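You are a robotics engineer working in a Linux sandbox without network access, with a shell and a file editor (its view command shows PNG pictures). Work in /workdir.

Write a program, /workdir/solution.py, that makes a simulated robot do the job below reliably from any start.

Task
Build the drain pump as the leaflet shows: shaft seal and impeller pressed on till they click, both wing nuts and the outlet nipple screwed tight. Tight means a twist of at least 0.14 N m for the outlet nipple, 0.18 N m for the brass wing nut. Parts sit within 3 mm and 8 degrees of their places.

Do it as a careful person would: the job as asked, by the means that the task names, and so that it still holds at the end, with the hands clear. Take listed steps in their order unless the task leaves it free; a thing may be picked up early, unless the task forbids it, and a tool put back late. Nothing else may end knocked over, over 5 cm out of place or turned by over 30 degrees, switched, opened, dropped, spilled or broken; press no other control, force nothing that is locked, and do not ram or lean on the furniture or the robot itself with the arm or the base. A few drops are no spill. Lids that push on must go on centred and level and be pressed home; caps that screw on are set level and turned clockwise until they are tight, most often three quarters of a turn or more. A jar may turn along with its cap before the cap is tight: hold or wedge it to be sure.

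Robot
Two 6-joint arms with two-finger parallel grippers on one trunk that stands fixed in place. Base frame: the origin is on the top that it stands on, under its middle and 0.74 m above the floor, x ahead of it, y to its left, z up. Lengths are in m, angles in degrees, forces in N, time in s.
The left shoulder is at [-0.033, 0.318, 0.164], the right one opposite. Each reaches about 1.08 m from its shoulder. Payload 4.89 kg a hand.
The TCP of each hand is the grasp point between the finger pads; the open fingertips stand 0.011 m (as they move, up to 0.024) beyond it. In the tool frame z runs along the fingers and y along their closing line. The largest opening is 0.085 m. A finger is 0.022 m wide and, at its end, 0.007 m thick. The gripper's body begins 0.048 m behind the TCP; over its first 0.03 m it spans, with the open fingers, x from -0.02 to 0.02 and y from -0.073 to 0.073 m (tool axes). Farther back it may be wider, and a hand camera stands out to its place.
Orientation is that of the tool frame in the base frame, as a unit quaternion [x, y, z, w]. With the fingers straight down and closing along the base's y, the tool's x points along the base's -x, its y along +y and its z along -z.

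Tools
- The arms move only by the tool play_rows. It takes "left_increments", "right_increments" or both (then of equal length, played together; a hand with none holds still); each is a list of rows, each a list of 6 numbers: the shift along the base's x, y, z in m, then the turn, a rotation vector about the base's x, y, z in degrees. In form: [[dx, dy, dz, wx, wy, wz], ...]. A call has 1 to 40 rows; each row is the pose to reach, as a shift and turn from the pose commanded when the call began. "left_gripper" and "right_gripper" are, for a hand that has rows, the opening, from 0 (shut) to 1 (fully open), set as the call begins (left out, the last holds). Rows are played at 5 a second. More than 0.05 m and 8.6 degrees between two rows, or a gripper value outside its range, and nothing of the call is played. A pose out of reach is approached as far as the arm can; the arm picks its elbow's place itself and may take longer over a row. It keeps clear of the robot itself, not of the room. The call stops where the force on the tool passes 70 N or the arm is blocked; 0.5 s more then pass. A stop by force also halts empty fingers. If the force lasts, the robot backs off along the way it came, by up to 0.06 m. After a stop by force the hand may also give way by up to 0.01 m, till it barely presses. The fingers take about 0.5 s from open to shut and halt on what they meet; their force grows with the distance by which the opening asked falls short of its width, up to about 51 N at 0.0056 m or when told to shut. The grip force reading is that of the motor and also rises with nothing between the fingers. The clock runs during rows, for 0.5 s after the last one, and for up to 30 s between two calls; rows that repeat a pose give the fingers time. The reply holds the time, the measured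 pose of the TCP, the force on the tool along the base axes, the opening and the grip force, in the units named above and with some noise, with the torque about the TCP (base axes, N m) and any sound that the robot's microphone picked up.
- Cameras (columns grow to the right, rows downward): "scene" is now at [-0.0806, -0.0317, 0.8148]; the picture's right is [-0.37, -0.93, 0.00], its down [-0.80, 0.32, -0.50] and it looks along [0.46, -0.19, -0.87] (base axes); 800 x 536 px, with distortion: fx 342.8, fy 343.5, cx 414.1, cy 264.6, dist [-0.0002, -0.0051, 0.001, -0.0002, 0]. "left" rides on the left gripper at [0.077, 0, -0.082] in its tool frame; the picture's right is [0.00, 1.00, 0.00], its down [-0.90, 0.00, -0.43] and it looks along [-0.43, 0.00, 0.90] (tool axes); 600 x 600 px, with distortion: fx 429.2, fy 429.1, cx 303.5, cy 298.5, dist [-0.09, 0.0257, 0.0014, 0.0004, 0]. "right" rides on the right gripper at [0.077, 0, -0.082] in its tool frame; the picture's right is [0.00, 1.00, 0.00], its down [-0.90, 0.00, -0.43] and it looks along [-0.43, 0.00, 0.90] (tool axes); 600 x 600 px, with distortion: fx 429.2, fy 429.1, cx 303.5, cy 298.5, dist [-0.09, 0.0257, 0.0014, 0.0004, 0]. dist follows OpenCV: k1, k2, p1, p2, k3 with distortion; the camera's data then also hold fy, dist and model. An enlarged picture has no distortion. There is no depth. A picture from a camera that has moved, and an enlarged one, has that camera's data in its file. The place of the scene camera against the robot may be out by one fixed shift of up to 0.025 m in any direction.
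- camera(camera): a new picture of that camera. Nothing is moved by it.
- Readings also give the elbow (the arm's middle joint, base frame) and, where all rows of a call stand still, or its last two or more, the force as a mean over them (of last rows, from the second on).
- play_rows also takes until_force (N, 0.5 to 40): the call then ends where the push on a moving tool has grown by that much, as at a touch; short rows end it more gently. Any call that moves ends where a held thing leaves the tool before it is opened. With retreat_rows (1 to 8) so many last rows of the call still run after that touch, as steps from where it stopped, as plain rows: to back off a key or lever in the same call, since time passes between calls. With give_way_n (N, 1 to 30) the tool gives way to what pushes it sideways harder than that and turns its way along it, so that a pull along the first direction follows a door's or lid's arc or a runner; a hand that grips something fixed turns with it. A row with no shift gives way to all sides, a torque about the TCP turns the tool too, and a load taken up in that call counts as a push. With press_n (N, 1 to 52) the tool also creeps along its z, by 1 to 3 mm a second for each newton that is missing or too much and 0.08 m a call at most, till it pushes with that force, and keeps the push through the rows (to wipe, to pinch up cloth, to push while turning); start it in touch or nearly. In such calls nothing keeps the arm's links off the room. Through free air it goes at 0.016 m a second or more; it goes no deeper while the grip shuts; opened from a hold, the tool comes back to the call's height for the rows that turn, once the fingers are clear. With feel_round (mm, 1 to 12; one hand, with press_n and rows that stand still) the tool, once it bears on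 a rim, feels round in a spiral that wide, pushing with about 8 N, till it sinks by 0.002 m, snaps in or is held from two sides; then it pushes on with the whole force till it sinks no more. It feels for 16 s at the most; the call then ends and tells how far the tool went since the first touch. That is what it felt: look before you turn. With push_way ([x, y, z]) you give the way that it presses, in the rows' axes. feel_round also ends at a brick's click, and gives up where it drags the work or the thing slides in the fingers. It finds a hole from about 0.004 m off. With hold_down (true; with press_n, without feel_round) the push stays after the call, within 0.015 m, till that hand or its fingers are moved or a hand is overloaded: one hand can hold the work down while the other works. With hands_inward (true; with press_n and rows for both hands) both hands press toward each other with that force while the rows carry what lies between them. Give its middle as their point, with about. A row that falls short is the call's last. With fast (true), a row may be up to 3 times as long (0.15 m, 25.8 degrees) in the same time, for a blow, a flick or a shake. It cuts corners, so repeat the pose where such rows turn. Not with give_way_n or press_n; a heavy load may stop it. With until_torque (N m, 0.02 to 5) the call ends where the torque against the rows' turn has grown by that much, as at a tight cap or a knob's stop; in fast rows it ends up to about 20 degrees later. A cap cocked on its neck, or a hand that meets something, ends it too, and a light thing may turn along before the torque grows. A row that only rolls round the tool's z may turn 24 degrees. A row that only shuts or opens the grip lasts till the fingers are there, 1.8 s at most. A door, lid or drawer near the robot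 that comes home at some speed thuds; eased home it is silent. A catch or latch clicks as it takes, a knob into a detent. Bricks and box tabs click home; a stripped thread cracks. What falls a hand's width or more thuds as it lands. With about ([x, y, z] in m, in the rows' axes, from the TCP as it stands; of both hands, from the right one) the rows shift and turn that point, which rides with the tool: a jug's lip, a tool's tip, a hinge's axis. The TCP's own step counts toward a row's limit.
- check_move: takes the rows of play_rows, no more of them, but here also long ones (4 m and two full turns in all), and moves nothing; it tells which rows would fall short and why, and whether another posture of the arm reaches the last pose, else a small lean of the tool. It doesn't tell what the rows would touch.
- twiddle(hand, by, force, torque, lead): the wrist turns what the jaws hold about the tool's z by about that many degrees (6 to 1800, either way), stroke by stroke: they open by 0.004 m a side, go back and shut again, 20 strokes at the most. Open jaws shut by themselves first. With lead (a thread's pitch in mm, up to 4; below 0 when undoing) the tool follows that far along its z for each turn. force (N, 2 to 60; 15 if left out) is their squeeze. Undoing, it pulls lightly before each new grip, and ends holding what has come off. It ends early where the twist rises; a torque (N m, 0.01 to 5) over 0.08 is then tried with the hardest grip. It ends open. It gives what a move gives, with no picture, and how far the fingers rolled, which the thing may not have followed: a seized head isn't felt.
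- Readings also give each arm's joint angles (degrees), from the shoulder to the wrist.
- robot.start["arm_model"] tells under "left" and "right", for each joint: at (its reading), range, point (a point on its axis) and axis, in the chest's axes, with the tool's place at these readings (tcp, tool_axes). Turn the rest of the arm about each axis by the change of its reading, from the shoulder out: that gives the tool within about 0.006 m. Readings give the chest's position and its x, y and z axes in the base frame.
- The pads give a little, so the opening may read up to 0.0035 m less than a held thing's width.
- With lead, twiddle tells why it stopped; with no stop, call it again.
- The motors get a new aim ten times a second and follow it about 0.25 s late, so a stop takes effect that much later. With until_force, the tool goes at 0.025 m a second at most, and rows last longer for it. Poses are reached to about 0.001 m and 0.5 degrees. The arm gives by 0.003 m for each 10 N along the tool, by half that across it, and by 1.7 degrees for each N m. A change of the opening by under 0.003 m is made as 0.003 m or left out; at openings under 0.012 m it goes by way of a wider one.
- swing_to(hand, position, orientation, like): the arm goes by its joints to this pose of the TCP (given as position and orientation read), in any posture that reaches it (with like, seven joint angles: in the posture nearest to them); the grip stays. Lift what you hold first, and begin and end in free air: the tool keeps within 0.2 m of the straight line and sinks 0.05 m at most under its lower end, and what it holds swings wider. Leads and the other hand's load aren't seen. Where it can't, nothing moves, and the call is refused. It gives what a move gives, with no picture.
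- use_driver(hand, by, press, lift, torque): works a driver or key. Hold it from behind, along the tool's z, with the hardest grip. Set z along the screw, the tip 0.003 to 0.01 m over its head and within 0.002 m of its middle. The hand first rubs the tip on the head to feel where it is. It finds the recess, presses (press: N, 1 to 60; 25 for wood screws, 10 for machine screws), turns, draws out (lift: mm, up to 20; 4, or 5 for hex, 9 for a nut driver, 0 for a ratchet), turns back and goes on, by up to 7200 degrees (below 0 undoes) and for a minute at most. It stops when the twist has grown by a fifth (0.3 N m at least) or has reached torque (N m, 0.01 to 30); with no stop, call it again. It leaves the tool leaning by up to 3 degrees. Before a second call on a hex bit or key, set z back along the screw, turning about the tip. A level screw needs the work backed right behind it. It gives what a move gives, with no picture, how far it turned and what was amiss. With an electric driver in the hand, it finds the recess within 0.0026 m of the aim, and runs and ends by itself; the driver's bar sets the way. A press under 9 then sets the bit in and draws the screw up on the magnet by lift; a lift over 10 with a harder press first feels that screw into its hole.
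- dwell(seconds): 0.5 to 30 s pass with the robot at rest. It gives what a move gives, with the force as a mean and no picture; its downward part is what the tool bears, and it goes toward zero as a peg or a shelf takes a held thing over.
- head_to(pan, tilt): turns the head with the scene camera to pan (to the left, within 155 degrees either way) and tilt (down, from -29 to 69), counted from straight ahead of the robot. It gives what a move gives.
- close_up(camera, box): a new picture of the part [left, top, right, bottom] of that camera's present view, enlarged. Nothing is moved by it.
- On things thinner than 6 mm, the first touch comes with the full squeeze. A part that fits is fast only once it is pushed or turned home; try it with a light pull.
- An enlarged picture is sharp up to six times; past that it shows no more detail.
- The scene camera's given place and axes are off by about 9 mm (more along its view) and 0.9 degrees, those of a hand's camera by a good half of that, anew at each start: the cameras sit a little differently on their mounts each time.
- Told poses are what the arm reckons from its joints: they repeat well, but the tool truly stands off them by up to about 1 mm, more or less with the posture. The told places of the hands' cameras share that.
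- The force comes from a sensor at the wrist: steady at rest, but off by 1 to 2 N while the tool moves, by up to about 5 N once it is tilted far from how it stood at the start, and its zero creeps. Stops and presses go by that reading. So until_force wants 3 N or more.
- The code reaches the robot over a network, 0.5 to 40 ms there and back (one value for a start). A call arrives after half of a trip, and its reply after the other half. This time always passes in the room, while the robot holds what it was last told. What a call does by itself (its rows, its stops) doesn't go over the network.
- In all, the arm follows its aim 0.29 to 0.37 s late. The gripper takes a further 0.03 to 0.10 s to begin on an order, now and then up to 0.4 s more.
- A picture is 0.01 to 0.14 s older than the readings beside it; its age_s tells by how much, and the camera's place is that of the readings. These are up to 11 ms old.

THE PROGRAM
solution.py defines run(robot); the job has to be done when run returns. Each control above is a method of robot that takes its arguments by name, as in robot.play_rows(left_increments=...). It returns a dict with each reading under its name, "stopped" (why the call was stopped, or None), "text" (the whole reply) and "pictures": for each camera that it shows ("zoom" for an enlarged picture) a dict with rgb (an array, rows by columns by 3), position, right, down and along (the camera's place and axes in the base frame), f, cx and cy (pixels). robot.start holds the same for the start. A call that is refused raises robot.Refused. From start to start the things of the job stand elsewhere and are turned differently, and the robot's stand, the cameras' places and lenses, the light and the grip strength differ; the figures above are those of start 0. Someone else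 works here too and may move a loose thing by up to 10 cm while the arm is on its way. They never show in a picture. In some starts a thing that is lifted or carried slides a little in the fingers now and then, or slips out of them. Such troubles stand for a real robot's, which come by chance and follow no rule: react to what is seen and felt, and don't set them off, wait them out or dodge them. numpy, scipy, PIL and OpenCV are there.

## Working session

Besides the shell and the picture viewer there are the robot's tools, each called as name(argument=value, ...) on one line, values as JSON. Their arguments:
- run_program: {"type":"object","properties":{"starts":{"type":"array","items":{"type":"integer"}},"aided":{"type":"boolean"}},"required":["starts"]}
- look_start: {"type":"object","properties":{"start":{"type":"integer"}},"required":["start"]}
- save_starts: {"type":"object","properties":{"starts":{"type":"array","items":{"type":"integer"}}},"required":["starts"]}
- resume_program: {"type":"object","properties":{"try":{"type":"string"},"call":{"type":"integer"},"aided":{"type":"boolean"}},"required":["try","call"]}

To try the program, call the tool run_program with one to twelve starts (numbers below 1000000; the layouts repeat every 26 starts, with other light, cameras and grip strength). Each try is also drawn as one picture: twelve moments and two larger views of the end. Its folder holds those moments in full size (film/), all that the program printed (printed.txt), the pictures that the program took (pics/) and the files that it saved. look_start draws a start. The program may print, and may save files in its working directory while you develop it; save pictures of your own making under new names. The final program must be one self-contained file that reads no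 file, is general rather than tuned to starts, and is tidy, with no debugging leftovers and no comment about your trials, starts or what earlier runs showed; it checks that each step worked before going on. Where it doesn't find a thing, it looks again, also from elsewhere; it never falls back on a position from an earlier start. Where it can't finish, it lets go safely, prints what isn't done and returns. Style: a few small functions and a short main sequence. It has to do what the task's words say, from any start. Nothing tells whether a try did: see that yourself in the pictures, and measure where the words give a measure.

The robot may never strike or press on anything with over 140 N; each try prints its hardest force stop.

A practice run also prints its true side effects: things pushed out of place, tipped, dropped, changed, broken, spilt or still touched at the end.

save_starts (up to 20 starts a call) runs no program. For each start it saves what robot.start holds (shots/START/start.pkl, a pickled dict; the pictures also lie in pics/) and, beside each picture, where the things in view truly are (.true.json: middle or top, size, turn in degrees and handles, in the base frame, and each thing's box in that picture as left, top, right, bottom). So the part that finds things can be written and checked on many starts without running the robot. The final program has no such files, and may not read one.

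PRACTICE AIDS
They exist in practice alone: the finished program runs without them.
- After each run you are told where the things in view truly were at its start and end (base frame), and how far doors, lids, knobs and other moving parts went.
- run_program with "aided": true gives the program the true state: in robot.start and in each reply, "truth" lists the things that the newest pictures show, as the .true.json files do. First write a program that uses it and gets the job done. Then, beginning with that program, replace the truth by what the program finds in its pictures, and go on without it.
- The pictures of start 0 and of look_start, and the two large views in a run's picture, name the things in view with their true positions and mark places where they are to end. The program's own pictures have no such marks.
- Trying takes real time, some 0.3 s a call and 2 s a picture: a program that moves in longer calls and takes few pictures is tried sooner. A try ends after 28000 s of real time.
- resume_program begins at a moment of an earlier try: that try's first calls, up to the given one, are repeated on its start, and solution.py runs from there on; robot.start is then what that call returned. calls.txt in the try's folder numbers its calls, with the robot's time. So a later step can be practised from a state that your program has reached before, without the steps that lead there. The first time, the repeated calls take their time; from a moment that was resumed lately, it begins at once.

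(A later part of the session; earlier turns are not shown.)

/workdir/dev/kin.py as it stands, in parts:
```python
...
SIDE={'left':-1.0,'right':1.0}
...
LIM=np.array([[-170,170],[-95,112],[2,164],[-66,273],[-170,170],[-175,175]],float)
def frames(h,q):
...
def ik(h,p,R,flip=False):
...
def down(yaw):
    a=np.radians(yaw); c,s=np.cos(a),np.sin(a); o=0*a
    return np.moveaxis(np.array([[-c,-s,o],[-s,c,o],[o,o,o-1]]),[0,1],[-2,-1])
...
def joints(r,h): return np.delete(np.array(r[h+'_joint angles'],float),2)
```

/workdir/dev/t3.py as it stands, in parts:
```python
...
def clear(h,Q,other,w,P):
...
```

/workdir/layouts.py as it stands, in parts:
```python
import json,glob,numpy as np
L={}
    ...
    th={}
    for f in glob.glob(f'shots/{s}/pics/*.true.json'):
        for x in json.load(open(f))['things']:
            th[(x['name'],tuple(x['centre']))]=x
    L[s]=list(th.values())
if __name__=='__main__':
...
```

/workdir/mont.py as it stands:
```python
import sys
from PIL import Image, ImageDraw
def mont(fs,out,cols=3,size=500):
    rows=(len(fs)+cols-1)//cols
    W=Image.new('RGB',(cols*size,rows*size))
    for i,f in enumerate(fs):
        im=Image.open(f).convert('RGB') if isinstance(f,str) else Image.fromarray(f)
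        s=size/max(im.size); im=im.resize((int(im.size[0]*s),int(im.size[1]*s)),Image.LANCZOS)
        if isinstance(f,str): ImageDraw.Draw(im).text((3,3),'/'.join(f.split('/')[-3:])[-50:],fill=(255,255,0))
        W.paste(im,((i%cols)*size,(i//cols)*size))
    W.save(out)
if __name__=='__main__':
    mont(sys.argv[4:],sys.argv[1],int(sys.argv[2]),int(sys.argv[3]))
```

```bash
cd /workdir
cat dev/kin.py > solution.py; cat >> solution.py <<'E'
import pickle,re
def run(robot):
    r=robot.start
    def rel(h,P,Rs):
        p0=np.array(r[h+'_position']); R0=Rot.from_quat(r[h+'_orientation'])
        return [list(np.r_[p-p0,(Rot.from_matrix(R)*R0.inv()).as_rotvec(degrees=True)]) for p,R in zip(P,Rs)]
    def goq(h,q1,**kw):
        nonlocal r
        q0=joints(r,h); n=int(np.abs(q1-q0).max()/3.0)+2
        F=frames(h,np.linspace(q0,q1,n)[1:])
        for i in range(0,n-1,30):
            r=robot.play_rows(**{h+'_increments':rel(h,F['p'][i:i+30],F['R'][i:i+30])},**kw)
            if r['stopped']: print(h,q1.round(),joints(r,h),r['stopped'])
    def qof(h,p,q7):
        q=ik(h,p,down(np.array(0.)))[0]; q[5]=q7; return q
    for h in SIDE:
        q=joints(r,h); goq(h,qof(h,np.array(r[h+'_position'])*[1,1,0]+[0,0,0.39],q[5]))
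    q=qof('left',[0.55,0.42,0.39],0); q[0]=-25; goq('left',q)
    q=qof('right',[0.6,-0.42,0.39],0); q[0]=-115; goq('right',q)
    r=robot.head_to(pan=-25,tilt=69)
    out=[]; T={}
    def keep(c,k):
        out.append((k,c['pictures'][k],{a:b for a,b in c.items() if a not in('pictures','truth')}))
        for x in c['truth']: T[x['name'],tuple(x['centre'])]=x
    keep(robot.camera(camera='scene'),'scene')
    for b in ([60,60,440,315],[280,60,660,315],[60,250,440,505],[280,250,660,505]): keep(robot.close_up(camera='scene',box=b),'zoom')
    q=qof('right',[0.55,-0.42,0.39],0); q[0]=-40; goq('right',q)
    keep(robot.camera(camera='right'),'right')
    q[0]=25; goq('right',q)
    keep(robot.camera(camera='right'),'right')
    pickle.dump((out,list(T.values())),open('survey.pkl','wb'))
E
```

```text
(no output)
```

run_program(starts=[4,8,11], aided=true)

```text
start 4: the program ran to its end; ended at 29 s after 15 calls; force stops 0; side effects: none; picture: runs/007_start4/film.png
truly, at the start (base frame, m): drain pump motor middle [0.216, 0.003, 0.056], turned 109.0 degrees; sealing ring middle [-0.047, -0.217, 0.022], turned 86.0 degrees; pump housing middle [0.008, 0.147, 0.029], turned -113.0 degrees; check ball middle [0.139, -0.119, 0.008], turned -85.0 degrees; shaft seal middle [0.132, 0.116, 0.006], turned 4.0 degrees; impeller middle [0.078, -0.182, 0.007], turned 168.0 degrees; brass wing nut middle [0.031, 0.283, 0.009], turned -79.0 degrees; brass wing nut middle [0.194, 0.14, 0.009], turned 52.0 degrees; outlet nipple middle [0.126, 0.213, 0.02], turned 129.0 degrees
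truly, at the end (base frame, m): drain pump motor middle [0.216, 0.003, 0.056], turned 109.0 degrees; sealing ring middle [-0.047, -0.217, 0.022], turned 86.0 degrees; pump housing middle [0.008, 0.147, 0.029], turned -113.0 degrees; check ball middle [0.139, -0.119, 0.008], turned -85.0 degrees; shaft seal middle [0.132, 0.116, 0.006], turned 4.0 degrees; impeller middle [0.078, -0.182, 0.007], turned 168.0 degrees; brass wing nut middle [0.031, 0.283, 0.009], turned -79.0 degrees; brass wing nut middle [0.194, 0.14, 0.009], turned 52.0 degrees; outlet nipple middle [0.126, 0.213, 0.02], turned 129.0 degrees

start 8: the program crashed; ended at 10 s after 5 calls; force stops 0; side effects: pump motor is still touched; picture: runs/007_start8/film.png
truly, at the start (base frame, m): drain pump motor middle [0.173, -0.295, 0.056], turned -38.0 degrees; sealing ring middle [0.16, -0.012, 0.022], turned -48.0 degrees; check ball middle [0.283, -0.208, 0.008], turned 155.0 degrees; impeller middle [0.377, -0.263, 0.007], turned -51.0 degrees; outlet nipple middle [0.471, -0.394, 0.02], turned 142.0 degrees; leaflet middle [0.466, -0.087, 0.133], turned -43.0 degrees; small parts board middle [0.18, -0.035, 0.01], turned -48.0 degrees
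truly, at the end (base frame, m): drain pump motor middle [0.174, -0.295, 0.056], turned -39.0 degrees; sealing ring middle [0.16, -0.012, 0.022], turned -48.0 degrees; pump housing middle [0.564, -0.693, 0.029], turned -89.0 degrees; check ball middle [0.283, -0.208, 0.008], turned 155.0 degrees; shaft seal middle [0.027, -0.29, 0.006], turned 139.0 degrees; impeller middle [0.377, -0.263, 0.007], turned -51.0 degrees; brass wing nut middle [0.359, -0.527, 0.009], turned 141.0 degrees; outlet nipple middle [0.471, -0.394, 0.02], turned 142.0 degrees; leaflet middle [0.466, -0.087, 0.133], turned -43.0 degrees
right [-115.    5.   79.   84.   90.    0.] [-3.4  0.5 83.1 83.4 89.6 12.2] stopped in row 8 (right hand): the arm was blocked (upper arm on something outside); the commanded pose is now the measured one
Traceback (most recent call last):
  File "solution.py", line 89, in run
    q=qof('right',[0.6,-0.42,0.39],0); q[0]=-115; goq('right',q)
                                                  ~~~^^^^^^^^^^^
  File "solution.py", line 82, in goq
    r=robot.play_rows(**{h+'_increments':rel(h,F['p'][i:i+30],F['R'][i:i+30])},**kw)
Refused: row 1 steps farther than a row can; nothing moved

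start 11: the program crashed; ended at 10 s after 5 calls; force stops 0; side effects: none; picture: runs/007_start11/film.png
truly, at the start (base frame, m): drain pump motor middle [0.141, -0.276, 0.056], turned -106.0 degrees; sealing ring middle [-0.035, 0.182, 0.022], turned -18.0 degrees; pump housing middle [0.373, -0.29, 0.029], turned 137.0 degrees; impeller middle [-0.085, -0.223, 0.007], turned 60.0 degrees; brass wing nut middle [0.258, -0.138, 0.009], turned -39.0 degrees; brass wing nut middle [0.258, -0.377, 0.009], turned -112.0 degrees; outlet nipple middle [0.068, -0.151, 0.02], turned -65.0 degrees; leaflet middle [0.323, 0.046, 0.133], turned -51.0 degrees
truly, at the end (base frame, m): drain pump motor middle [0.145, -0.279, 0.056], turned -105.0 degrees; sealing ring middle [-0.035, 0.182, 0.022], turned -18.0 degrees; pump housing middle [0.373, -0.29, 0.029], turned 137.0 degrees; impeller middle [-0.085, -0.223, 0.007], turned 60.0 degrees; brass wing nut middle [0.258, -0.138, 0.009], turned -39.0 degrees; brass wing nut middle [0.258, -0.377, 0.009], turned -112.0 degrees; outlet nipple middle [0.068, -0.151, 0.02], turned -65.0 degrees
right [-115.    5.   79.   84.   90.    0.] [-7.6 13.6 68.1 82.  89.6  0.4] stopped in row 5 (right hand): the arm was blocked (upper arm on something outside); the commanded pose is now the measured one
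Traceback (most recent call last):
  File "solution.py", line 89, in run
    q=qof('right',[0.6,-0.42,0.39],0); q[0]=-115; goq('right',q)
                                                  ~~~^^^^^^^^^^^
  File "solution.py", line 82, in goq
    r=robot.play_rows(**{h+'_increments':rel(h,F['p'][i:i+30],F['R'][i:i+30])},**kw)
Refused: row 1 steps farther than a row can; nothing moved
```

```bash
cd /workdir; ls runs; python3 - <<'E'
import pickle,glob
from mont import mont
ims=[]
for f in sorted(glob.glob('runs/*/survey.pkl')):
    o,T=pickle.load(open(f,'rb')); print(f,len(T)); ims.append(o[0][1]['rgb'])
ims.append(o[2][1]['rgb'])
mont(ims,'v/a.png',2,800)
from PIL import Image
im=Image.open('v/a.png'); W=Image.new('RGB',(1600,1072)); W.paste(im.crop((0,0,1600,536)),(0,0)); W.paste(im.crop((0,800,1600,1336)),(0,536)); W.save('v/a.png')
E
```

```text
003_start0
004_start0
005_start0
006_start0
007_start11
007_start4
007_start8
runs/007_start4/survey.pkl 10
```

View /workdir/v/a.png

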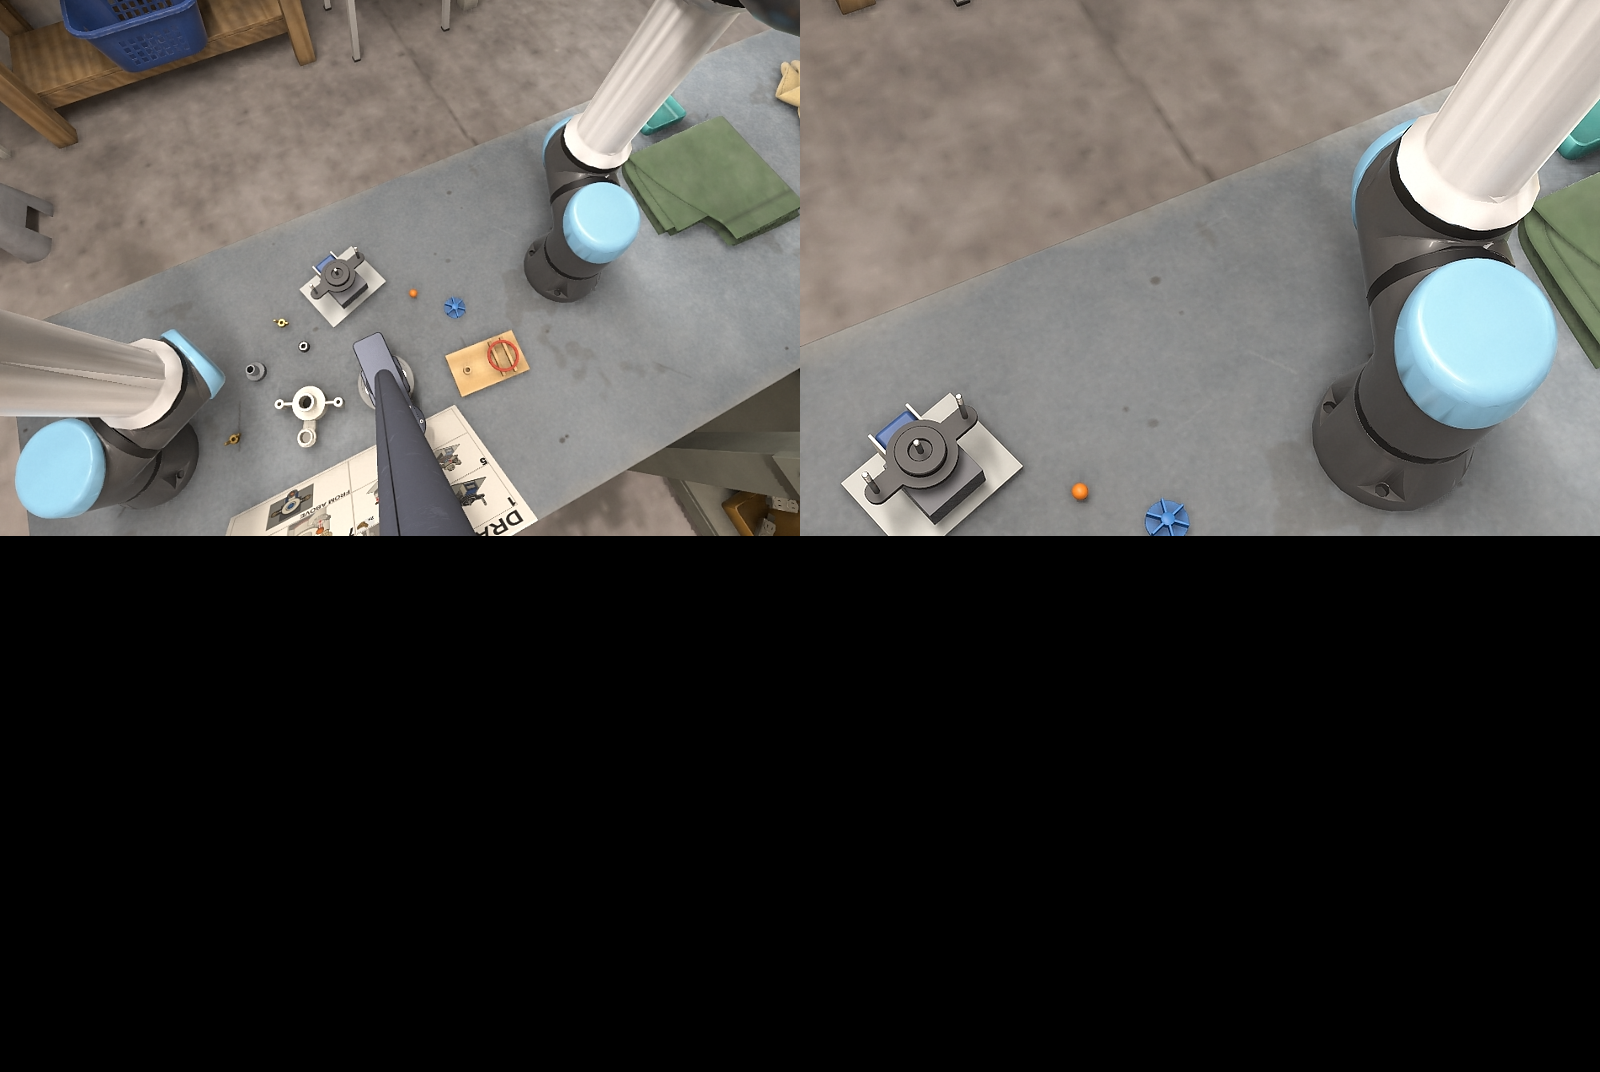

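```bash
cd /workdir
cat dev/kin.py > solution.py; cat >> solution.py <<'E'
import pickle,re
def run(robot):
    r=robot.start
    out=[]; T={}
    def note(c):
        for x in c['truth']: T[x['name'],tuple(x['centre'])]=x
    def rel(h,P,Rs):
        p0=np.array(r[h+'_position']); R0=Rot.from_quat(r[h+'_orientation'])
        return [list(np.r_[p-p0,(Rot.from_matrix(R)*R0.inv()).as_rotvec(degrees=True)]) for p,R in zip(P,Rs)]
    def goq(h,q1,**kw):
        nonlocal r
        q0=joints(r,h); n=int((np.abs(q1-q0)/[3,3,3,6,6,8]).max())+2
        F=frames(h,np.r_[np.linspace(q0,q1,n)[1:],[q1]])
        for i in range(0,n,20):
            r=robot.play_rows(**{h+'_increments':rel(h,F['p'][i:i+20],F['R'][i:i+20])},**kw); note(r)
            if r['stopped']: print(h,q1.round(),joints(r,h),r['stopped']); return
    def qof(h,p,q7):
        q=ik(h,p,down(np.array(0.)))[0]; q[5]=q7; return q
    def keep(c,k):
        out.append((k,c['pictures'][k],{a:b for a,b in c.items() if a not in('pictures','truth')})); note(c)
    note(r)
    for h in SIDE:
        q=joints(r,h); goq(h,qof(h,np.array(r[h+'_position'])*[1,1,0]+[0,0,0.39],q[5]))
    r=robot.head_to(pan=-25,tilt=69)
    keep(robot.camera(camera='scene'),'scene')
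    for b in ([140,60,480,288],[320,60,660,288],[140,230,480,458],[320,230,660,458]): keep(robot.close_up(camera='scene',box=b),'zoom')
    q0=joints(r,'right'); q=qof('right',[0.44,-0.42,0.39],0); q[0]=q0[0]
    for a in (-135,-45,45,135):
        q[5]=a; goq('right',q); keep(robot.camera(camera='right'),'right')
    q=joints(r,'left')
    for a in (0,80):
        q[5]=a; goq('left',q); keep(robot.camera(camera='left'),'left')
    pickle.dump((out,list(T.values())),open('survey.pkl','wb'))
    print(len(T))
E
```

```text
(no output)
```

run_program(starts=[8,11,13,15,19,25,3,10], aided=true)

```text
start 8: the program ran to its end; ended at 24 s after 20 calls; force stops 0; side effects: none; picture: runs/008_start8/film.png
truly, at the start (base frame, m): drain pump motor middle [0.173, -0.295, 0.056], turned -38.0 degrees; sealing ring middle [0.16, -0.012, 0.022], turned -48.0 degrees; check ball middle [0.283, -0.208, 0.008], turned 155.0 degrees; impeller middle [0.377, -0.263, 0.007], turned -51.0 degrees; outlet nipple middle [0.471, -0.394, 0.02], turned 142.0 degrees; leaflet middle [0.466, -0.087, 0.133], turned -43.0 degrees; small parts board middle [0.18, -0.035, 0.01], turned -48.0 degrees
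truly, at the end (base frame, m): drain pump motor middle [0.173, -0.295, 0.056], turned -38.0 degrees; sealing ring middle [0.16, -0.012, 0.022], turned -48.0 degrees; pump housing middle [0.564, -0.693, 0.029], turned -89.0 degrees; check ball middle [0.283, -0.208, 0.008], turned 155.0 degrees; shaft seal middle [0.027, -0.29, 0.006], turned 139.0 degrees; impeller middle [0.377, -0.263, 0.007], turned -51.0 degrees; brass wing nut middle [0.329, -0.61, 0.009], turned 169.0 degrees; brass wing nut middle [0.359, -0.527, 0.009], turned 141.0 degrees; outlet nipple middle [0.471, -0.394, 0.02], turned 142.0 degrees; leaflet middle [0.466, -0.087, 0.133], turned -43.0 degrees; small parts board middle [0.18, -0.035, 0.01], turned -48.0 degrees
11

start 11: the program ran to its end; ended at 24 s after 20 calls; force stops 0; side effects: none; picture: runs/008_start11/film.png
truly, at the start (base frame, m): drain pump motor middle [0.141, -0.276, 0.056], turned -106.0 degrees; sealing ring middle [-0.035, 0.182, 0.022], turned -18.0 degrees; pump housing middle [0.373, -0.29, 0.029], turned 137.0 degrees; impeller middle [-0.085, -0.223, 0.007], turned 60.0 degrees; brass wing nut middle [0.258, -0.138, 0.009], turned -39.0 degrees; brass wing nut middle [0.258, -0.377, 0.009], turned -112.0 degrees; outlet nipple middle [0.068, -0.151, 0.02], turned -65.0 degrees; leaflet middle [0.323, 0.046, 0.133], turned -51.0 degrees
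truly, at the end (base frame, m): drain pump motor middle [0.141, -0.276, 0.056], turned -106.0 degrees; sealing ring middle [-0.035, 0.182, 0.022], turned -18.0 degrees; pump housing middle [0.373, -0.29, 0.029], turned 137.0 degrees; check ball middle [-0.111, -0.006, 0.008], turned 155.0 degrees; shaft seal middle [0.075, 0.028, 0.006], turned -95.0 degrees; impeller middle [-0.085, -0.223, 0.007], turned 60.0 degrees; brass wing nut middle [0.258, -0.138, 0.009], turned -39.0 degrees; brass wing nut middle [0.258, -0.377, 0.009], turned -112.0 degrees; outlet nipple middle [0.068, -0.151, 0.02], turned -65.0 degrees; leaflet middle [0.323, 0.046, 0.133], turned -51.0 degrees
10

start 13: the program ran to its end; ended at 21 s after 20 calls; force stops 0; side effects: none; picture: runs/008_start13/film.png
truly, at the start (base frame, m): drain pump motor middle [0.225, -0.172, 0.056], turned -34.0 degrees; sealing ring middle [0.06, 0.137, 0.022], turned -69.0 degrees; pump housing middle [0.587, -0.354, 0.029], turned -31.0 degrees; check ball middle [0.136, -0.292, 0.008], turned 30.0 degrees; shaft seal middle [0.089, -0.142, 0.006], turned -89.0 degrees; impeller middle [0.162, -0.043, 0.007], turned 38.0 degrees; brass wing nut middle [0.106, -0.249, 0.009], turned -111.0 degrees; brass wing nut middle [0.433, -0.399, 0.009], turned -98.0 degrees; leaflet middle [0.408, -0.031, 0.133], turned -48.0 degrees
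truly, at the end (base frame, m): drain pump motor middle [0.225, -0.172, 0.056], turned -34.0 degrees; sealing ring middle [0.06, 0.137, 0.022], turned -69.0 degrees; pump housing middle [0.587, -0.354, 0.029], turned -31.0 degrees; check ball middle [0.136, -0.292, 0.008], turned 30.0 degrees; shaft seal middle [0.089, -0.142, 0.006], turned -89.0 degrees; impeller middle [0.162, -0.043, 0.007], turned 38.0 degrees; brass wing nut middle [0.106, -0.249, 0.009], turned -111.0 degrees; brass wing nut middle [0.433, -0.399, 0.009], turned -98.0 degrees; outlet nipple middle [0.209, -0.425, 0.02], turned -88.0 degrees; leaflet middle [0.408, -0.031, 0.133], turned -48.0 degrees
10

start 15: the program ran to its end; ended at 23 s after 20 calls; force stops 0; side effects: none; picture: runs/008_start15/film.png
truly, at the start (base frame, m): drain pump motor middle [0.296, -0.278, 0.056], turned -157.0 degrees; sealing ring middle [0.124, -0.061, 0.022], turned -46.0 degrees; pump housing middle [0.562, -0.549, 0.029], turned -21.0 degrees; check ball middle [0.082, -0.127, 0.008], turned 126.0 degrees; shaft seal middle [0.133, -0.313, 0.006], turned -120.0 degrees; impeller middle [0.276, 0.086, 0.007], turned -99.0 degrees; brass wing nut middle [0.44, -0.483, 0.009], turned 111.0 degrees; brass wing nut middle [0.522, -0.716, 0.009], turned -147.0 degrees; leaflet middle [0.465, -0.145, 0.133], turned -43.0 degrees
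truly, at the end (base frame, m): drain pump motor middle [0.296, -0.278, 0.056], turned -157.0 degrees; sealing ring middle [0.124, -0.061, 0.022], turned -46.0 degrees; pump housing middle [0.562, -0.549, 0.029], turned -21.0 degrees; check ball middle [0.082, -0.127, 0.008], turned 126.0 degrees; shaft seal middle [0.133, -0.313, 0.006], turned -120.0 degrees; impeller middle [0.276, 0.086, 0.007], turned -99.0 degrees; brass wing nut middle [0.44, -0.483, 0.009], turned 111.0 degrees; brass wing nut middle [0.522, -0.716, 0.009], turned -147.0 degrees; outlet nipple middle [0.201, -0.399, 0.02], turned 138.0 degrees; leaflet middle [0.465, -0.145, 0.133], turned -43.0 degrees
10

start 19: the program ran to its end; ended at 24 s after 20 calls; force stops 0; side effects: none; picture: runs/008_start19/film.png
truly, at the start (base frame, m): drain pump motor middle [0.213, -0.339, 0.056], turned -106.0 degrees; sealing ring middle [0.134, -0.058, 0.022], turned -9.0 degrees; pump housing middle [0.664, -0.524, 0.029], turned 134.0 degrees; check ball middle [0.26, -0.444, 0.008], turned -28.0 degrees; shaft seal middle [0.21, -0.183, 0.006], turned 35.0 degrees; brass wing nut middle [0.481, -0.411, 0.009], turned -123.0 degrees; brass wing nut middle [0.319, -0.397, 0.009], turned 27.0 degrees; outlet nipple middle [0.604, -0.609, 0.02], turned 172.0 degrees; leaflet middle [0.52, -0.159, 0.133], turned -41.0 degrees; small parts board middle [0.164, -0.063, 0.01], turned -9.0 degrees
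truly, at the end (base frame, m): drain pump motor middle [0.213, -0.339, 0.056], turned -106.0 degrees; sealing ring middle [0.134, -0.058, 0.022], turned -9.0 degrees; pump housing middle [0.664, -0.524, 0.029], turned 134.0 degrees; check ball middle [0.26, -0.444, 0.008], turned -28.0 degrees; shaft seal middle [0.21, -0.183, 0.006], turned 35.0 degrees; impeller middle [0.085, -0.233, 0.007], turned -134.0 degrees; brass wing nut middle [0.481, -0.411, 0.009], turned -123.0 degrees; brass wing nut middle [0.319, -0.397, 0.009], turned 27.0 degrees; outlet nipple middle [0.604, -0.609, 0.02], turned 172.0 degrees; leaflet middle [0.52, -0.159, 0.133], turned -41.0 degrees; small parts board middle [0.164, -0.063, 0.01], turned -9.0 degrees
11

start 25: the program ran to its end; ended at 23 s after 20 calls; force stops 0; side effects: none; picture: runs/008_start25/film.png
truly, at the start (base frame, m): drain pump motor middle [0.218, -0.371, 0.056], turned -124.0 degrees; sealing ring middle [0.238, -0.126, 0.022], turned -47.0 degrees; pump housing middle [0.689, -0.463, 0.029], turned 92.0 degrees; check ball middle [0.11, 0.014, 0.008], turned -169.0 degrees; impeller middle [0.009, -0.31, 0.007], turned 113.0 degrees; brass wing nut middle [0.45, -0.584, 0.009], turned -6.0 degrees; brass wing nut middle [0.579, -0.561, 0.009], turned -8.0 degrees; outlet nipple middle [0.388, -0.522, 0.02], turned 83.0 degrees; leaflet middle [0.478, -0.103, 0.133], turned -43.0 degrees
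truly, at the end (base frame, m): drain pump motor middle [0.218, -0.371, 0.056], turned -124.0 degrees; sealing ring middle [0.238, -0.126, 0.022], turned -47.0 degrees; pump housing middle [0.689, -0.463, 0.029], turned 92.0 degrees; check ball middle [0.11, 0.014, 0.008], turned -169.0 degrees; shaft seal middle [0.3, -0.51, 0.006], turned -123.0 degrees; impeller middle [0.009, -0.31, 0.007], turned 113.0 degrees; brass wing nut middle [0.45, -0.584, 0.009], turned -6.0 degrees; brass wing nut middle [0.579, -0.561, 0.009], turned -8.0 degrees; outlet nipple middle [0.388, -0.522, 0.02], turned 83.0 degrees; leaflet middle [0.478, -0.103, 0.133], turned -43.0 degrees
10

start 3: the program ran to its end; ended at 22 s after 20 calls; force stops 0; side effects: none; picture: runs/008_start3/film.png
truly, at the start (base frame, m): drain pump motor middle [0.257, -0.524, 0.056], turned -168.0 degrees; sealing ring middle [0.16, -0.153, 0.022], turned -57.0 degrees; pump housing middle [0.647, -0.384, 0.029], turned -148.0 degrees; check ball middle [0.101, -0.111, 0.008], turned -120.0 degrees; shaft seal middle [0.293, -0.373, 0.006], turned -63.0 degrees; impeller middle [0.255, -0.271, 0.007], turned 143.0 degrees; brass wing nut middle [0.365, -0.333, 0.009], turned 168.0 degrees; brass wing nut middle [0.373, -0.474, 0.009], turned -39.0 degrees; outlet nipple middle [0.53, -0.514, 0.02], turned -137.0 degrees; leaflet middle [0.408, -0.092, 0.133], turned -42.0 degrees; small parts board middle [0.176, -0.179, 0.01], turned -57.0 degrees
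truly, at the end (base frame, m): drain pump motor middle [0.257, -0.524, 0.056], turned -168.0 degrees; sealing ring middle [0.16, -0.153, 0.022], turned -57.0 degrees; pump housing middle [0.647, -0.384, 0.029], turned -148.0 degrees; check ball middle [0.101, -0.111, 0.008], turned -120.0 degrees; shaft seal middle [0.293, -0.373, 0.006], turned -63.0 degrees; impeller middle [0.255, -0.271, 0.007], turned 143.0 degrees; brass wing nut middle [0.365, -0.333, 0.009], turned 168.0 degrees; brass wing nut middle [0.373, -0.474, 0.009], turned -39.0 degrees; outlet nipple middle [0.53, -0.514, 0.02], turned -137.0 degrees; leaflet middle [0.408, -0.092, 0.133], turned -42.0 degrees
11

start 10: the program ran to its end; ended at 25 s after 21 calls; force stops 0; side effects: none; picture: runs/008_start10/film.png
truly, at the start (base frame, m): drain pump motor middle [0.197, 0.079, 0.056], turned -93.0 degrees; sealing ring middle [-0.034, -0.263, 0.022], turned 53.0 degrees; pump housing middle [0.167, 0.303, 0.029], turned -104.0 degrees; check ball middle [0.105, -0.037, 0.008], turned -38.0 degrees; shaft seal middle [0.273, -0.132, 0.006], turned 167.0 degrees; impeller middle [0.174, -0.097, 0.007], turned 59.0 degrees; brass wing nut middle [0.096, 0.016, 0.009], turned 97.0 degrees; brass wing nut middle [0.044, 0.282, 0.009], turned 162.0 degrees; outlet nipple middle [0.067, 0.127, 0.02], turned -49.0 degrees
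truly, at the end (base frame, m): drain pump motor middle [0.197, 0.079, 0.056], turned -93.0 degrees; sealing ring middle [-0.034, -0.263, 0.022], turned 53.0 degrees; pump housing middle [0.167, 0.303, 0.029], turned -104.0 degrees; check ball middle [0.105, -0.037, 0.008], turned -38.0 degrees; shaft seal middle [0.273, -0.132, 0.006], turned 167.0 degrees; impeller middle [0.174, -0.097, 0.007], turned 59.0 degrees; brass wing nut middle [0.096, 0.016, 0.009], turned 97.0 degrees; brass wing nut middle [0.044, 0.282, 0.009], turned 162.0 degrees; outlet nipple middle [0.067, 0.127, 0.02], turned -49.0 degrees
9
```

run_program(starts=[0,1,4,5,12,17,21,23], aided=true)

```text
start 0: the program ran to its end; ended at 23 s after 20 calls; force stops 0; side effects: none; picture: runs/009_start0/film.png
truly, at the start (base frame, m): drain pump motor middle [0.347, -0.405, 0.056], turned 48.0 degrees; sealing ring middle [0.135, -0.104, 0.022], turned -50.0 degrees; pump housing middle [0.654, -0.367, 0.029], turned 154.0 degrees; check ball middle [0.304, -0.151, 0.008], turned -94.0 degrees; shaft seal middle [0.081, -0.051, 0.006], turned 116.0 degrees; impeller middle [0.126, -0.32, 0.007], turned -23.0 degrees; brass wing nut middle [0.522, -0.42, 0.009], turned 57.0 degrees; brass wing nut middle [0.478, -0.576, 0.009], turned 113.0 degrees; outlet nipple middle [0.273, -0.268, 0.02], turned -44.0 degrees; leaflet middle [0.411, -0.038, 0.133], turned -43.0 degrees; small parts board middle [0.154, -0.127, 0.01], turned -50.0 degrees
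truly, at the end (base frame, m): drain pump motor middle [0.347, -0.405, 0.056], turned 48.0 degrees; sealing ring middle [0.135, -0.104, 0.022], turned -50.0 degrees; pump housing middle [0.654, -0.367, 0.029], turned 154.0 degrees; check ball middle [0.304, -0.151, 0.008], turned -94.0 degrees; shaft seal middle [0.081, -0.051, 0.006], turned 116.0 degrees; impeller middle [0.126, -0.32, 0.007], turned -23.0 degrees; brass wing nut middle [0.522, -0.42, 0.009], turned 57.0 degrees; brass wing nut middle [0.478, -0.576, 0.009], turned 113.0 degrees; outlet nipple middle [0.273, -0.268, 0.02], turned -44.0 degrees; leaflet middle [0.411, -0.038, 0.133], turned -43.0 degrees
11

start 1: the program ran to its end; ended at 22 s after 20 calls; force stops 0; side effects: none; picture: runs/009_start1/film.png
truly, at the start (base frame, m): drain pump motor middle [0.337, -0.413, 0.056], turned 113.0 degrees; sealing ring middle [0.08, -0.119, 0.022], turned -26.0 degrees; pump housing middle [0.659, -0.447, 0.029], turned 126.0 degrees; check ball middle [0.164, 0.02, 0.008], turned -65.0 degrees; shaft seal middle [0.333, -0.198, 0.006], turned 156.0 degrees; impeller middle [0.163, -0.252, 0.007], turned 117.0 degrees; brass wing nut middle [0.406, -0.61, 0.009], turned -123.0 degrees; brass wing nut middle [0.471, -0.57, 0.009], turned -33.0 degrees; outlet nipple middle [0.256, -0.313, 0.02], turned -124.0 degrees; leaflet middle [0.477, -0.11, 0.133], turned -44.0 degrees
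truly, at the end (base frame, m): drain pump motor middle [0.337, -0.413, 0.056], turned 113.0 degrees; sealing ring middle [0.08, -0.119, 0.022], turned -26.0 degrees; pump housing middle [0.659, -0.447, 0.029], turned 126.0 degrees; check ball middle [0.164, 0.02, 0.008], turned -65.0 degrees; shaft seal middle [0.333, -0.198, 0.006], turned 156.0 degrees; impeller middle [0.163, -0.252, 0.007], turned 117.0 degrees; brass wing nut middle [0.406, -0.61, 0.009], turned -123.0 degrees; brass wing nut middle [0.471, -0.57, 0.009], turned -33.0 degrees; outlet nipple middle [0.256, -0.313, 0.02], turned -124.0 degrees; leaflet middle [0.477, -0.11, 0.133], turned -44.0 degrees
10

start 4: the program ran to its end; ended at 24 s after 21 calls; force stops 0; side effects: none; picture: runs/009_start4/film.png
truly, at the start (base frame, m): drain pump motor middle [0.216, 0.003, 0.056], turned 109.0 degrees; sealing ring middle [-0.047, -0.217, 0.022], turned 86.0 degrees; pump housing middle [0.008, 0.147, 0.029], turned -113.0 degrees; check ball middle [0.139, -0.119, 0.008], turned -85.0 degrees; shaft seal middle [0.132, 0.116, 0.006], turned 4.0 degrees; impeller middle [0.078, -0.182, 0.007], turned 168.0 degrees; brass wing nut middle [0.031, 0.283, 0.009], turned -79.0 degrees; brass wing nut middle [0.194, 0.14, 0.009], turned 52.0 degrees; outlet nipple middle [0.126, 0.213, 0.02], turned 129.0 degrees
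truly, at the end (base frame, m): drain pump motor middle [0.216, 0.003, 0.056], turned 109.0 degrees; sealing ring middle [-0.047, -0.217, 0.022], turned 86.0 degrees; pump housing middle [0.008, 0.147, 0.029], turned -113.0 degrees; check ball middle [0.139, -0.119, 0.008], turned -85.0 degrees; shaft seal middle [0.132, 0.116, 0.006], turned 4.0 degrees; impeller middle [0.078, -0.182, 0.007], turned 168.0 degrees; brass wing nut middle [0.031, 0.283, 0.009], turned -79.0 degrees; brass wing nut middle [0.194, 0.14, 0.009], turned 52.0 degrees; outlet nipple middle [0.126, 0.213, 0.02], turned 129.0 degrees
9

start 5: the program ran to its end; ended at 23 s after 20 calls; force stops 0; side effects: none; picture: runs/009_start5/film.png
truly, at the start (base frame, m): drain pump motor middle [0.297, -0.376, 0.056], turned 29.0 degrees; sealing ring middle [0.095, -0.2, 0.022], turned -53.0 degrees; pump housing middle [0.596, -0.571, 0.029], turned -98.0 degrees; check ball middle [0.263, -0.133, 0.008], turned 177.0 degrees; shaft seal middle [0.3, -0.031, 0.006], turned -131.0 degrees; impeller middle [0.197, -0.31, 0.007], turned -18.0 degrees; brass wing nut middle [0.414, -0.417, 0.009], turned -97.0 degrees; brass wing nut middle [0.453, -0.465, 0.009], turned 49.0 degrees; outlet nipple middle [0.405, -0.303, 0.02], turned -75.0 degrees; leaflet middle [0.517, -0.182, 0.133], turned -40.0 degrees
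truly, at the end (base frame, m): drain pump motor middle [0.297, -0.376, 0.056], turned 29.0 degrees; sealing ring middle [0.095, -0.2, 0.022], turned -53.0 degrees; pump housing middle [0.596, -0.571, 0.029], turned -98.0 degrees; check ball middle [0.263, -0.133, 0.008], turned 177.0 degrees; shaft seal middle [0.3, -0.031, 0.006], turned -131.0 degrees; impeller middle [0.197, -0.31, 0.007], turned -18.0 degrees; brass wing nut middle [0.414, -0.417, 0.009], turned -97.0 degrees; brass wing nut middle [0.453, -0.465, 0.009], turned 49.0 degrees; outlet nipple middle [0.405, -0.303, 0.02], turned -75.0 degrees; leaflet middle [0.517, -0.182, 0.133], turned -40.0 degrees
10

start 12: the program ran to its end; ended at 22 s after 20 calls; force stops 0; side effects: none; picture: runs/009_start12/film.png
truly, at the start (base frame, m): drain pump motor middle [0.245, -0.417, 0.056], turned 75.0 degrees; sealing ring middle [0.159, -0.19, 0.022], turned -63.0 degrees; pump housing middle [0.437, -0.546, 0.029], turned -112.0 degrees; check ball middle [0.105, 0.004, 0.008], turned 14.0 degrees; shaft seal middle [0.269, -0.147, 0.006], turned -173.0 degrees; impeller middle [0.461, -0.347, 0.007], turned 175.0 degrees; brass wing nut middle [0.719, -0.579, 0.009], turned 34.0 degrees; brass wing nut middle [0.568, -0.487, 0.009], turned -138.0 degrees; outlet nipple middle [0.547, -0.413, 0.02], turned 12.0 degrees; leaflet middle [0.5, -0.123, 0.133], turned -48.0 degrees
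truly, at the end (base frame, m): drain pump motor middle [0.245, -0.417, 0.056], turned 75.0 degrees; sealing ring middle [0.159, -0.19, 0.022], turned -63.0 degrees; pump housing middle [0.437, -0.546, 0.029], turned -112.0 degrees; check ball middle [0.105, 0.004, 0.008], turned 14.0 degrees; shaft seal middle [0.269, -0.147, 0.006], turned -173.0 degrees; impeller middle [0.461, -0.347, 0.007], turned 175.0 degrees; brass wing nut middle [0.568, -0.487, 0.009], turned -138.0 degrees; outlet nipple middle [0.547, -0.413, 0.02], turned 12.0 degrees; leaflet middle [0.5, -0.123, 0.133], turned -48.0 degrees
10

start 17: the program ran to its end; ended at 23 s after 20 calls; force stops 0; side effects: none; picture: runs/009_start17/film.png
truly, at the start (base frame, m): drain pump motor middle [0.256, -0.409, 0.056], turned 144.0 degrees; sealing ring middle [0.067, -0.097, 0.022], turned -16.0 degrees; pump housing middle [0.577, -0.475, 0.029], turned -116.0 degrees; check ball middle [0.306, -0.163, 0.008], turned 73.0 degrees; shaft seal middle [0.197, -0.169, 0.006], turned 173.0 degrees; impeller middle [0.193, -0.26, 0.007], turned -115.0 degrees; brass wing nut middle [0.442, -0.341, 0.009], turned 119.0 degrees; brass wing nut middle [0.377, -0.616, 0.009], turned 125.0 degrees; outlet nipple middle [0.656, -0.592, 0.02], turned -80.0 degrees; leaflet middle [0.467, -0.111, 0.133], turned -42.0 degrees
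truly, at the end (base frame, m): drain pump motor middle [0.256, -0.409, 0.056], turned 144.0 degrees; sealing ring middle [0.067, -0.097, 0.022], turned -16.0 degrees; pump housing middle [0.577, -0.475, 0.029], turned -116.0 degrees; check ball middle [0.306, -0.163, 0.008], turned 73.0 degrees; shaft seal middle [0.197, -0.169, 0.006], turned 173.0 degrees; impeller middle [0.193, -0.26, 0.007], turned -115.0 degrees; brass wing nut middle [0.442, -0.341, 0.009], turned 119.0 degrees; brass wing nut middle [0.377, -0.616, 0.009], turned 125.0 degrees; outlet nipple middle [0.656, -0.592, 0.02], turned -80.0 degrees; leaflet middle [0.467, -0.111, 0.133], turned -42.0 degrees
10

start 21: the program ran to its end; ended at 39 s after 23 calls; force stops 0; side effects: pump motor is still touched; picture: runs/009_start21/film.png
truly, at the start (base frame, m): drain pump motor middle [0.246, -0.392, 0.056], turned -81.0 degrees; sealing ring middle [0.147, -0.089, 0.022], turned -53.0 degrees; pump housing middle [0.711, -0.428, 0.029], turned -61.0 degrees; check ball middle [0.242, -0.058, 0.008], turned -29.0 degrees; shaft seal middle [0.239, -0.225, 0.006], turned -57.0 degrees; impeller middle [-0.037, -0.287, 0.007], turned -57.0 degrees; brass wing nut middle [0.536, -0.451, 0.009], turned -119.0 degrees; brass wing nut middle [0.395, -0.434, 0.009], turned -20.0 degrees; outlet nipple middle [0.288, -0.587, 0.02], turned -122.0 degrees; leaflet middle [0.516, -0.146, 0.133], turned -41.0 degrees; small parts board middle [0.165, -0.113, 0.01], turned -53.0 degrees
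truly, at the end (base frame, m): drain pump motor middle [0.241, -0.387, 0.056], turned -89.0 degrees; sealing ring middle [0.147, -0.089, 0.022], turned -53.0 degrees; pump housing middle [0.711, -0.428, 0.029], turned -61.0 degrees; check ball middle [0.242, -0.058, 0.008], turned -29.0 degrees; shaft seal middle [0.239, -0.225, 0.006], turned -57.0 degrees; impeller middle [-0.037, -0.287, 0.007], turned -57.0 degrees; brass wing nut middle [0.536, -0.451, 0.009], turned -119.0 degrees; brass wing nut middle [0.395, -0.434, 0.009], turned -20.0 degrees; outlet nipple middle [0.288, -0.587, 0.02], turned -122.0 degrees; leaflet middle [0.516, -0.146, 0.133], turned -41.0 degrees
right [-76. -29. 105.  76.  90. 157.] [-55.5 -34.  103.7  69.7  89.9 156.5] stopped in row 14 (right hand): the arm was blocked (upper arm on something outside); the commanded pose is now the measured one
right [ -56.  -18.   99.   81.   90. -135.] [-55.5 -28.3 102.   73.8  90.   50.5] stopped in row 16 (right hand): the arm was blocked (upper arm on something outside); the commanded pose is now the measured one
14

start 23: the program ran to its end; ended at 22 s after 20 calls; force stops 0; side effects: none; picture: runs/009_start23/film.png
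truly, at the start (base frame, m): drain pump motor middle [0.354, -0.29, 0.056], turned 106.0 degrees; sealing ring middle [0.171, -0.136, 0.022], turned -35.0 degrees; pump housing middle [0.452, -0.499, 0.029], turned -48.0 degrees; check ball middle [0.235, -0.133, 0.017], turned 40.0 degrees; shaft seal middle [0.268, -0.37, 0.006], turned -142.0 degrees; impeller middle [0.188, -0.333, 0.007], turned 39.0 degrees; brass wing nut middle [0.525, -0.704, 0.009], turned 150.0 degrees; brass wing nut middle [0.597, -0.641, 0.009], turned 30.0 degrees; outlet nipple middle [0.452, -0.644, 0.02], turned -49.0 degrees; leaflet middle [0.503, -0.102, 0.133], turned -42.0 degrees; small parts board middle [0.195, -0.154, 0.01], turned -35.0 degrees
truly, at the end (base frame, m): drain pump motor middle [0.354, -0.29, 0.056], turned 106.0 degrees; sealing ring middle [0.171, -0.136, 0.022], turned -35.0 degrees; pump housing middle [0.452, -0.499, 0.029], turned -48.0 degrees; check ball middle [0.235, -0.133, 0.017], turned 40.0 degrees; shaft seal middle [0.268, -0.37, 0.006], turned -142.0 degrees; impeller middle [0.188, -0.333, 0.007], turned 39.0 degrees; outlet nipple middle [0.452, -0.644, 0.02], turned -49.0 degrees; leaflet middle [0.503, -0.102, 0.133], turned -42.0 degrees
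11
```

```bash
cd /workdir; python3 - <<'E'
import re
s=open('layouts.py').read()
s=s.replace("    L[s]=list(th.values())","""    for f in glob.glob(f'/workdir/runs/00[89]_start{s}/survey.pkl'):
        for x in pickle.load(open(f,'rb'))[1]: th[(x['name'],tuple(x['centre']))]=x
    L[s]=list(th.values())""").replace("import json","import pickle,json").replace("f'shots/","f'/workdir/shots/")
open('layouts.py','w').write(s)
E
python3 -c "
from layouts import L
for s in L:
    n=[x['name'].split()[-1] for x in L[s]]
    print(s,[k for k in 'motor ring housing ball seal impeller nipple leaflet board'.split() if k not in n],n.count('nut'),len(n),end=' | ')
"
cd dev; cat > t4.py <<'E'
import sys; sys.path.insert(0,'..')
from layouts import L
from kin import *
src=open('t3.py').read().split('S={h:[]')[0]; exec(src)
P={'foot': 0.0807, 'base': 0.0476, 'sh': 0.0516, 'sh0': 0.029, 'sh1': 0.1532, 'upper': 0.0327, 'elbow': 0.0596, 'el0': 0.0345, 'el1': 0.1557, 'fore': 0.038, 'w1': 0.0582, 'w10': -0.013, 'w2': 0.0336, 'w20': -0.0457, 'w3': 0.0332, 'palm': 0.0541, 'palmz': -0.0977, 'kn': 0.0174, 'kny': 0.0622, 'knw': 0.0225, 'knz': -0.0557, 'f': 0.0146, 'fy': 0.0041, 'fy2': 0.0032, 'fz': 0.0002, 'cam': 0.0139, 'camx': 0.0842, 'camz': -0.0993, 'pole': 0.0164, 'px0': -0.0007, 'px1': -0.1792, 'br': -0.0053, 'bx1': 0.0367, 'bz': 0.1, 'mf': 0.0474, 'mz': 0.0415, 'm': 0.0277, 'mm': 0.0015, 'ms': 0.0302}
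yaws=np.arange(0,360,10.)
def reach(h,p,w,flip=False):
    o='left' if h=='right' else 'right'
    best=np.full(len(yaws),-1.)
    for hd in (-150,-110,-60,0,30,60):
        oq=np.array([[hd,5,80,85,90,0.]]); cl=[]
        for dz in (0,0.08):
            Q=ik(h,np.tile(np.array(p)+[0,0,dz],(len(yaws),1)),down(yaws),flip)
            ok=((Q>LIM[:,0])&(Q<LIM[:,1])).all(1)
            c=np.array(list(clear(h,np.nan_to_num(Q),oq,np.array([w]),P).values())).min(0); cl.append(np.where(ok,c,-1))
        best=np.maximum(best,np.min(cl,0))
    return (best>0.005).sum(),best.max()
for s in L:
    out=[]
    for x in L[s]:
        n=x['name'].split()[-1]; c=x['centre']
        if n in('leaflet','board'): continue
        z={'motor':0.08,'housing':0.06,'ring':0.03,'nipple':0.045}.get(n,0.025); w={'motor':0.08,'ring':0.07,'impeller':0.055}.get(n,0.04)
        a=[reach(h,[c[0],c[1],z],w) for h in('right','left')]
        if a[0][0]<18: out.append(f"{n} R{a[0][0]} L{a[1][0]}"+(f" !!({a[0][1]*1000:.0f},{a[1][1]*1000:.0f}) flip {[int(reach(h,[c[0],c[1],z],w,True)[0]) for h in('right','left')]}" if max(a[0][0],a[1][0])<6 else ''))
    print(s,'; '.join(out))
E
python3 t4.py
```

```text
0 [] 2 11 | 1 ['board'] 2 10 | 2 [] 2 11 | 3 [] 2 11 | 4 ['leaflet', 'board'] 2 9 | 5 ['board'] 2 10 | 6 [] 2 11 | 7 ['board'] 2 10 | 8 [] 2 11 | 9 [] 2 11 | 10 ['leaflet', 'board'] 2 9 | 11 ['board'] 2 10 | 12 ['board'] 2 10 | 13 ['board'] 2 10 | 14 ['board'] 2 10 | 15 ['board'] 2 10 | 16 [] 2 11 | 17 ['board'] 2 10 | 18 [] 2 11 | 19 [] 2 11 | 20 [] 2 11 | 21 [] 2 14 | 22 ['board'] 2 10 | 23 [] 2 11 | 24 [] 2 11 | 25 ['board'] 2 10 | 0 seal R17 L16; impeller R0 L0 !!(-1000,-10) flip [0, 0]
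1 impeller R0 L35; nipple R0 L35
2 ball R0 L10; seal R0 L35; impeller R0 L35; nipple R0 L0 !!(-1000,-9) flip [0, 0]
3 seal R0 L35; impeller R0 L35
4 ring R0 L35; housing R0 L35; impeller R0 L35; nut R7 L0
5 ring R0 L35; impeller R0 L33
6 impeller R0 L35
7 
8 motor R0 L31; seal R0 L0 !!(-1000,5) flip [0, 0]
9 ball R13 L0
10 ring R0 L35; nut R7 L0
11 motor R0 L30; ring R0 L35; impeller R0 L35; nut R0 L35; ball R0 L0 !!(-24,-24) flip [0, 0]; seal R0 L0 !!(2,2) flip [0, 0]
12 motor R0 L35; ring R0 L35
13 ball R0 L14; nut R0 L33; nipple R0 L24
14 ball R0 L25; impeller R0 L35
15 seal R0 L0 !!(-1000,0) flip [0, 0]; nipple R0 L14
16 seal R0 L35; impeller R0 L0 !!(-1000,-5) flip [0, 0]; nut R0 L35
17 motor R0 L35; impeller R0 L35
18 motor R9 L35; impeller R0 L35
19 motor R0 L32; ball R0 L35; impeller R0 L35
20 impeller R0 L35; nut R0 L0 !!(-1,-1000) flip [35, 0]
21 motor R0 L35; impeller R0 L22; motor R0 L35; motor R0 L35; motor R0 L35
22 impeller R0 L35
23 seal R0 L35; impeller R0 L18
24 seal R0 L11; nut R0 L35
25 motor R0 L30; impeller R0 L0 !!(-1000,-8) flip [0, 0]; seal R0 L0 !!(5,-1000) flip [35, 0]
```

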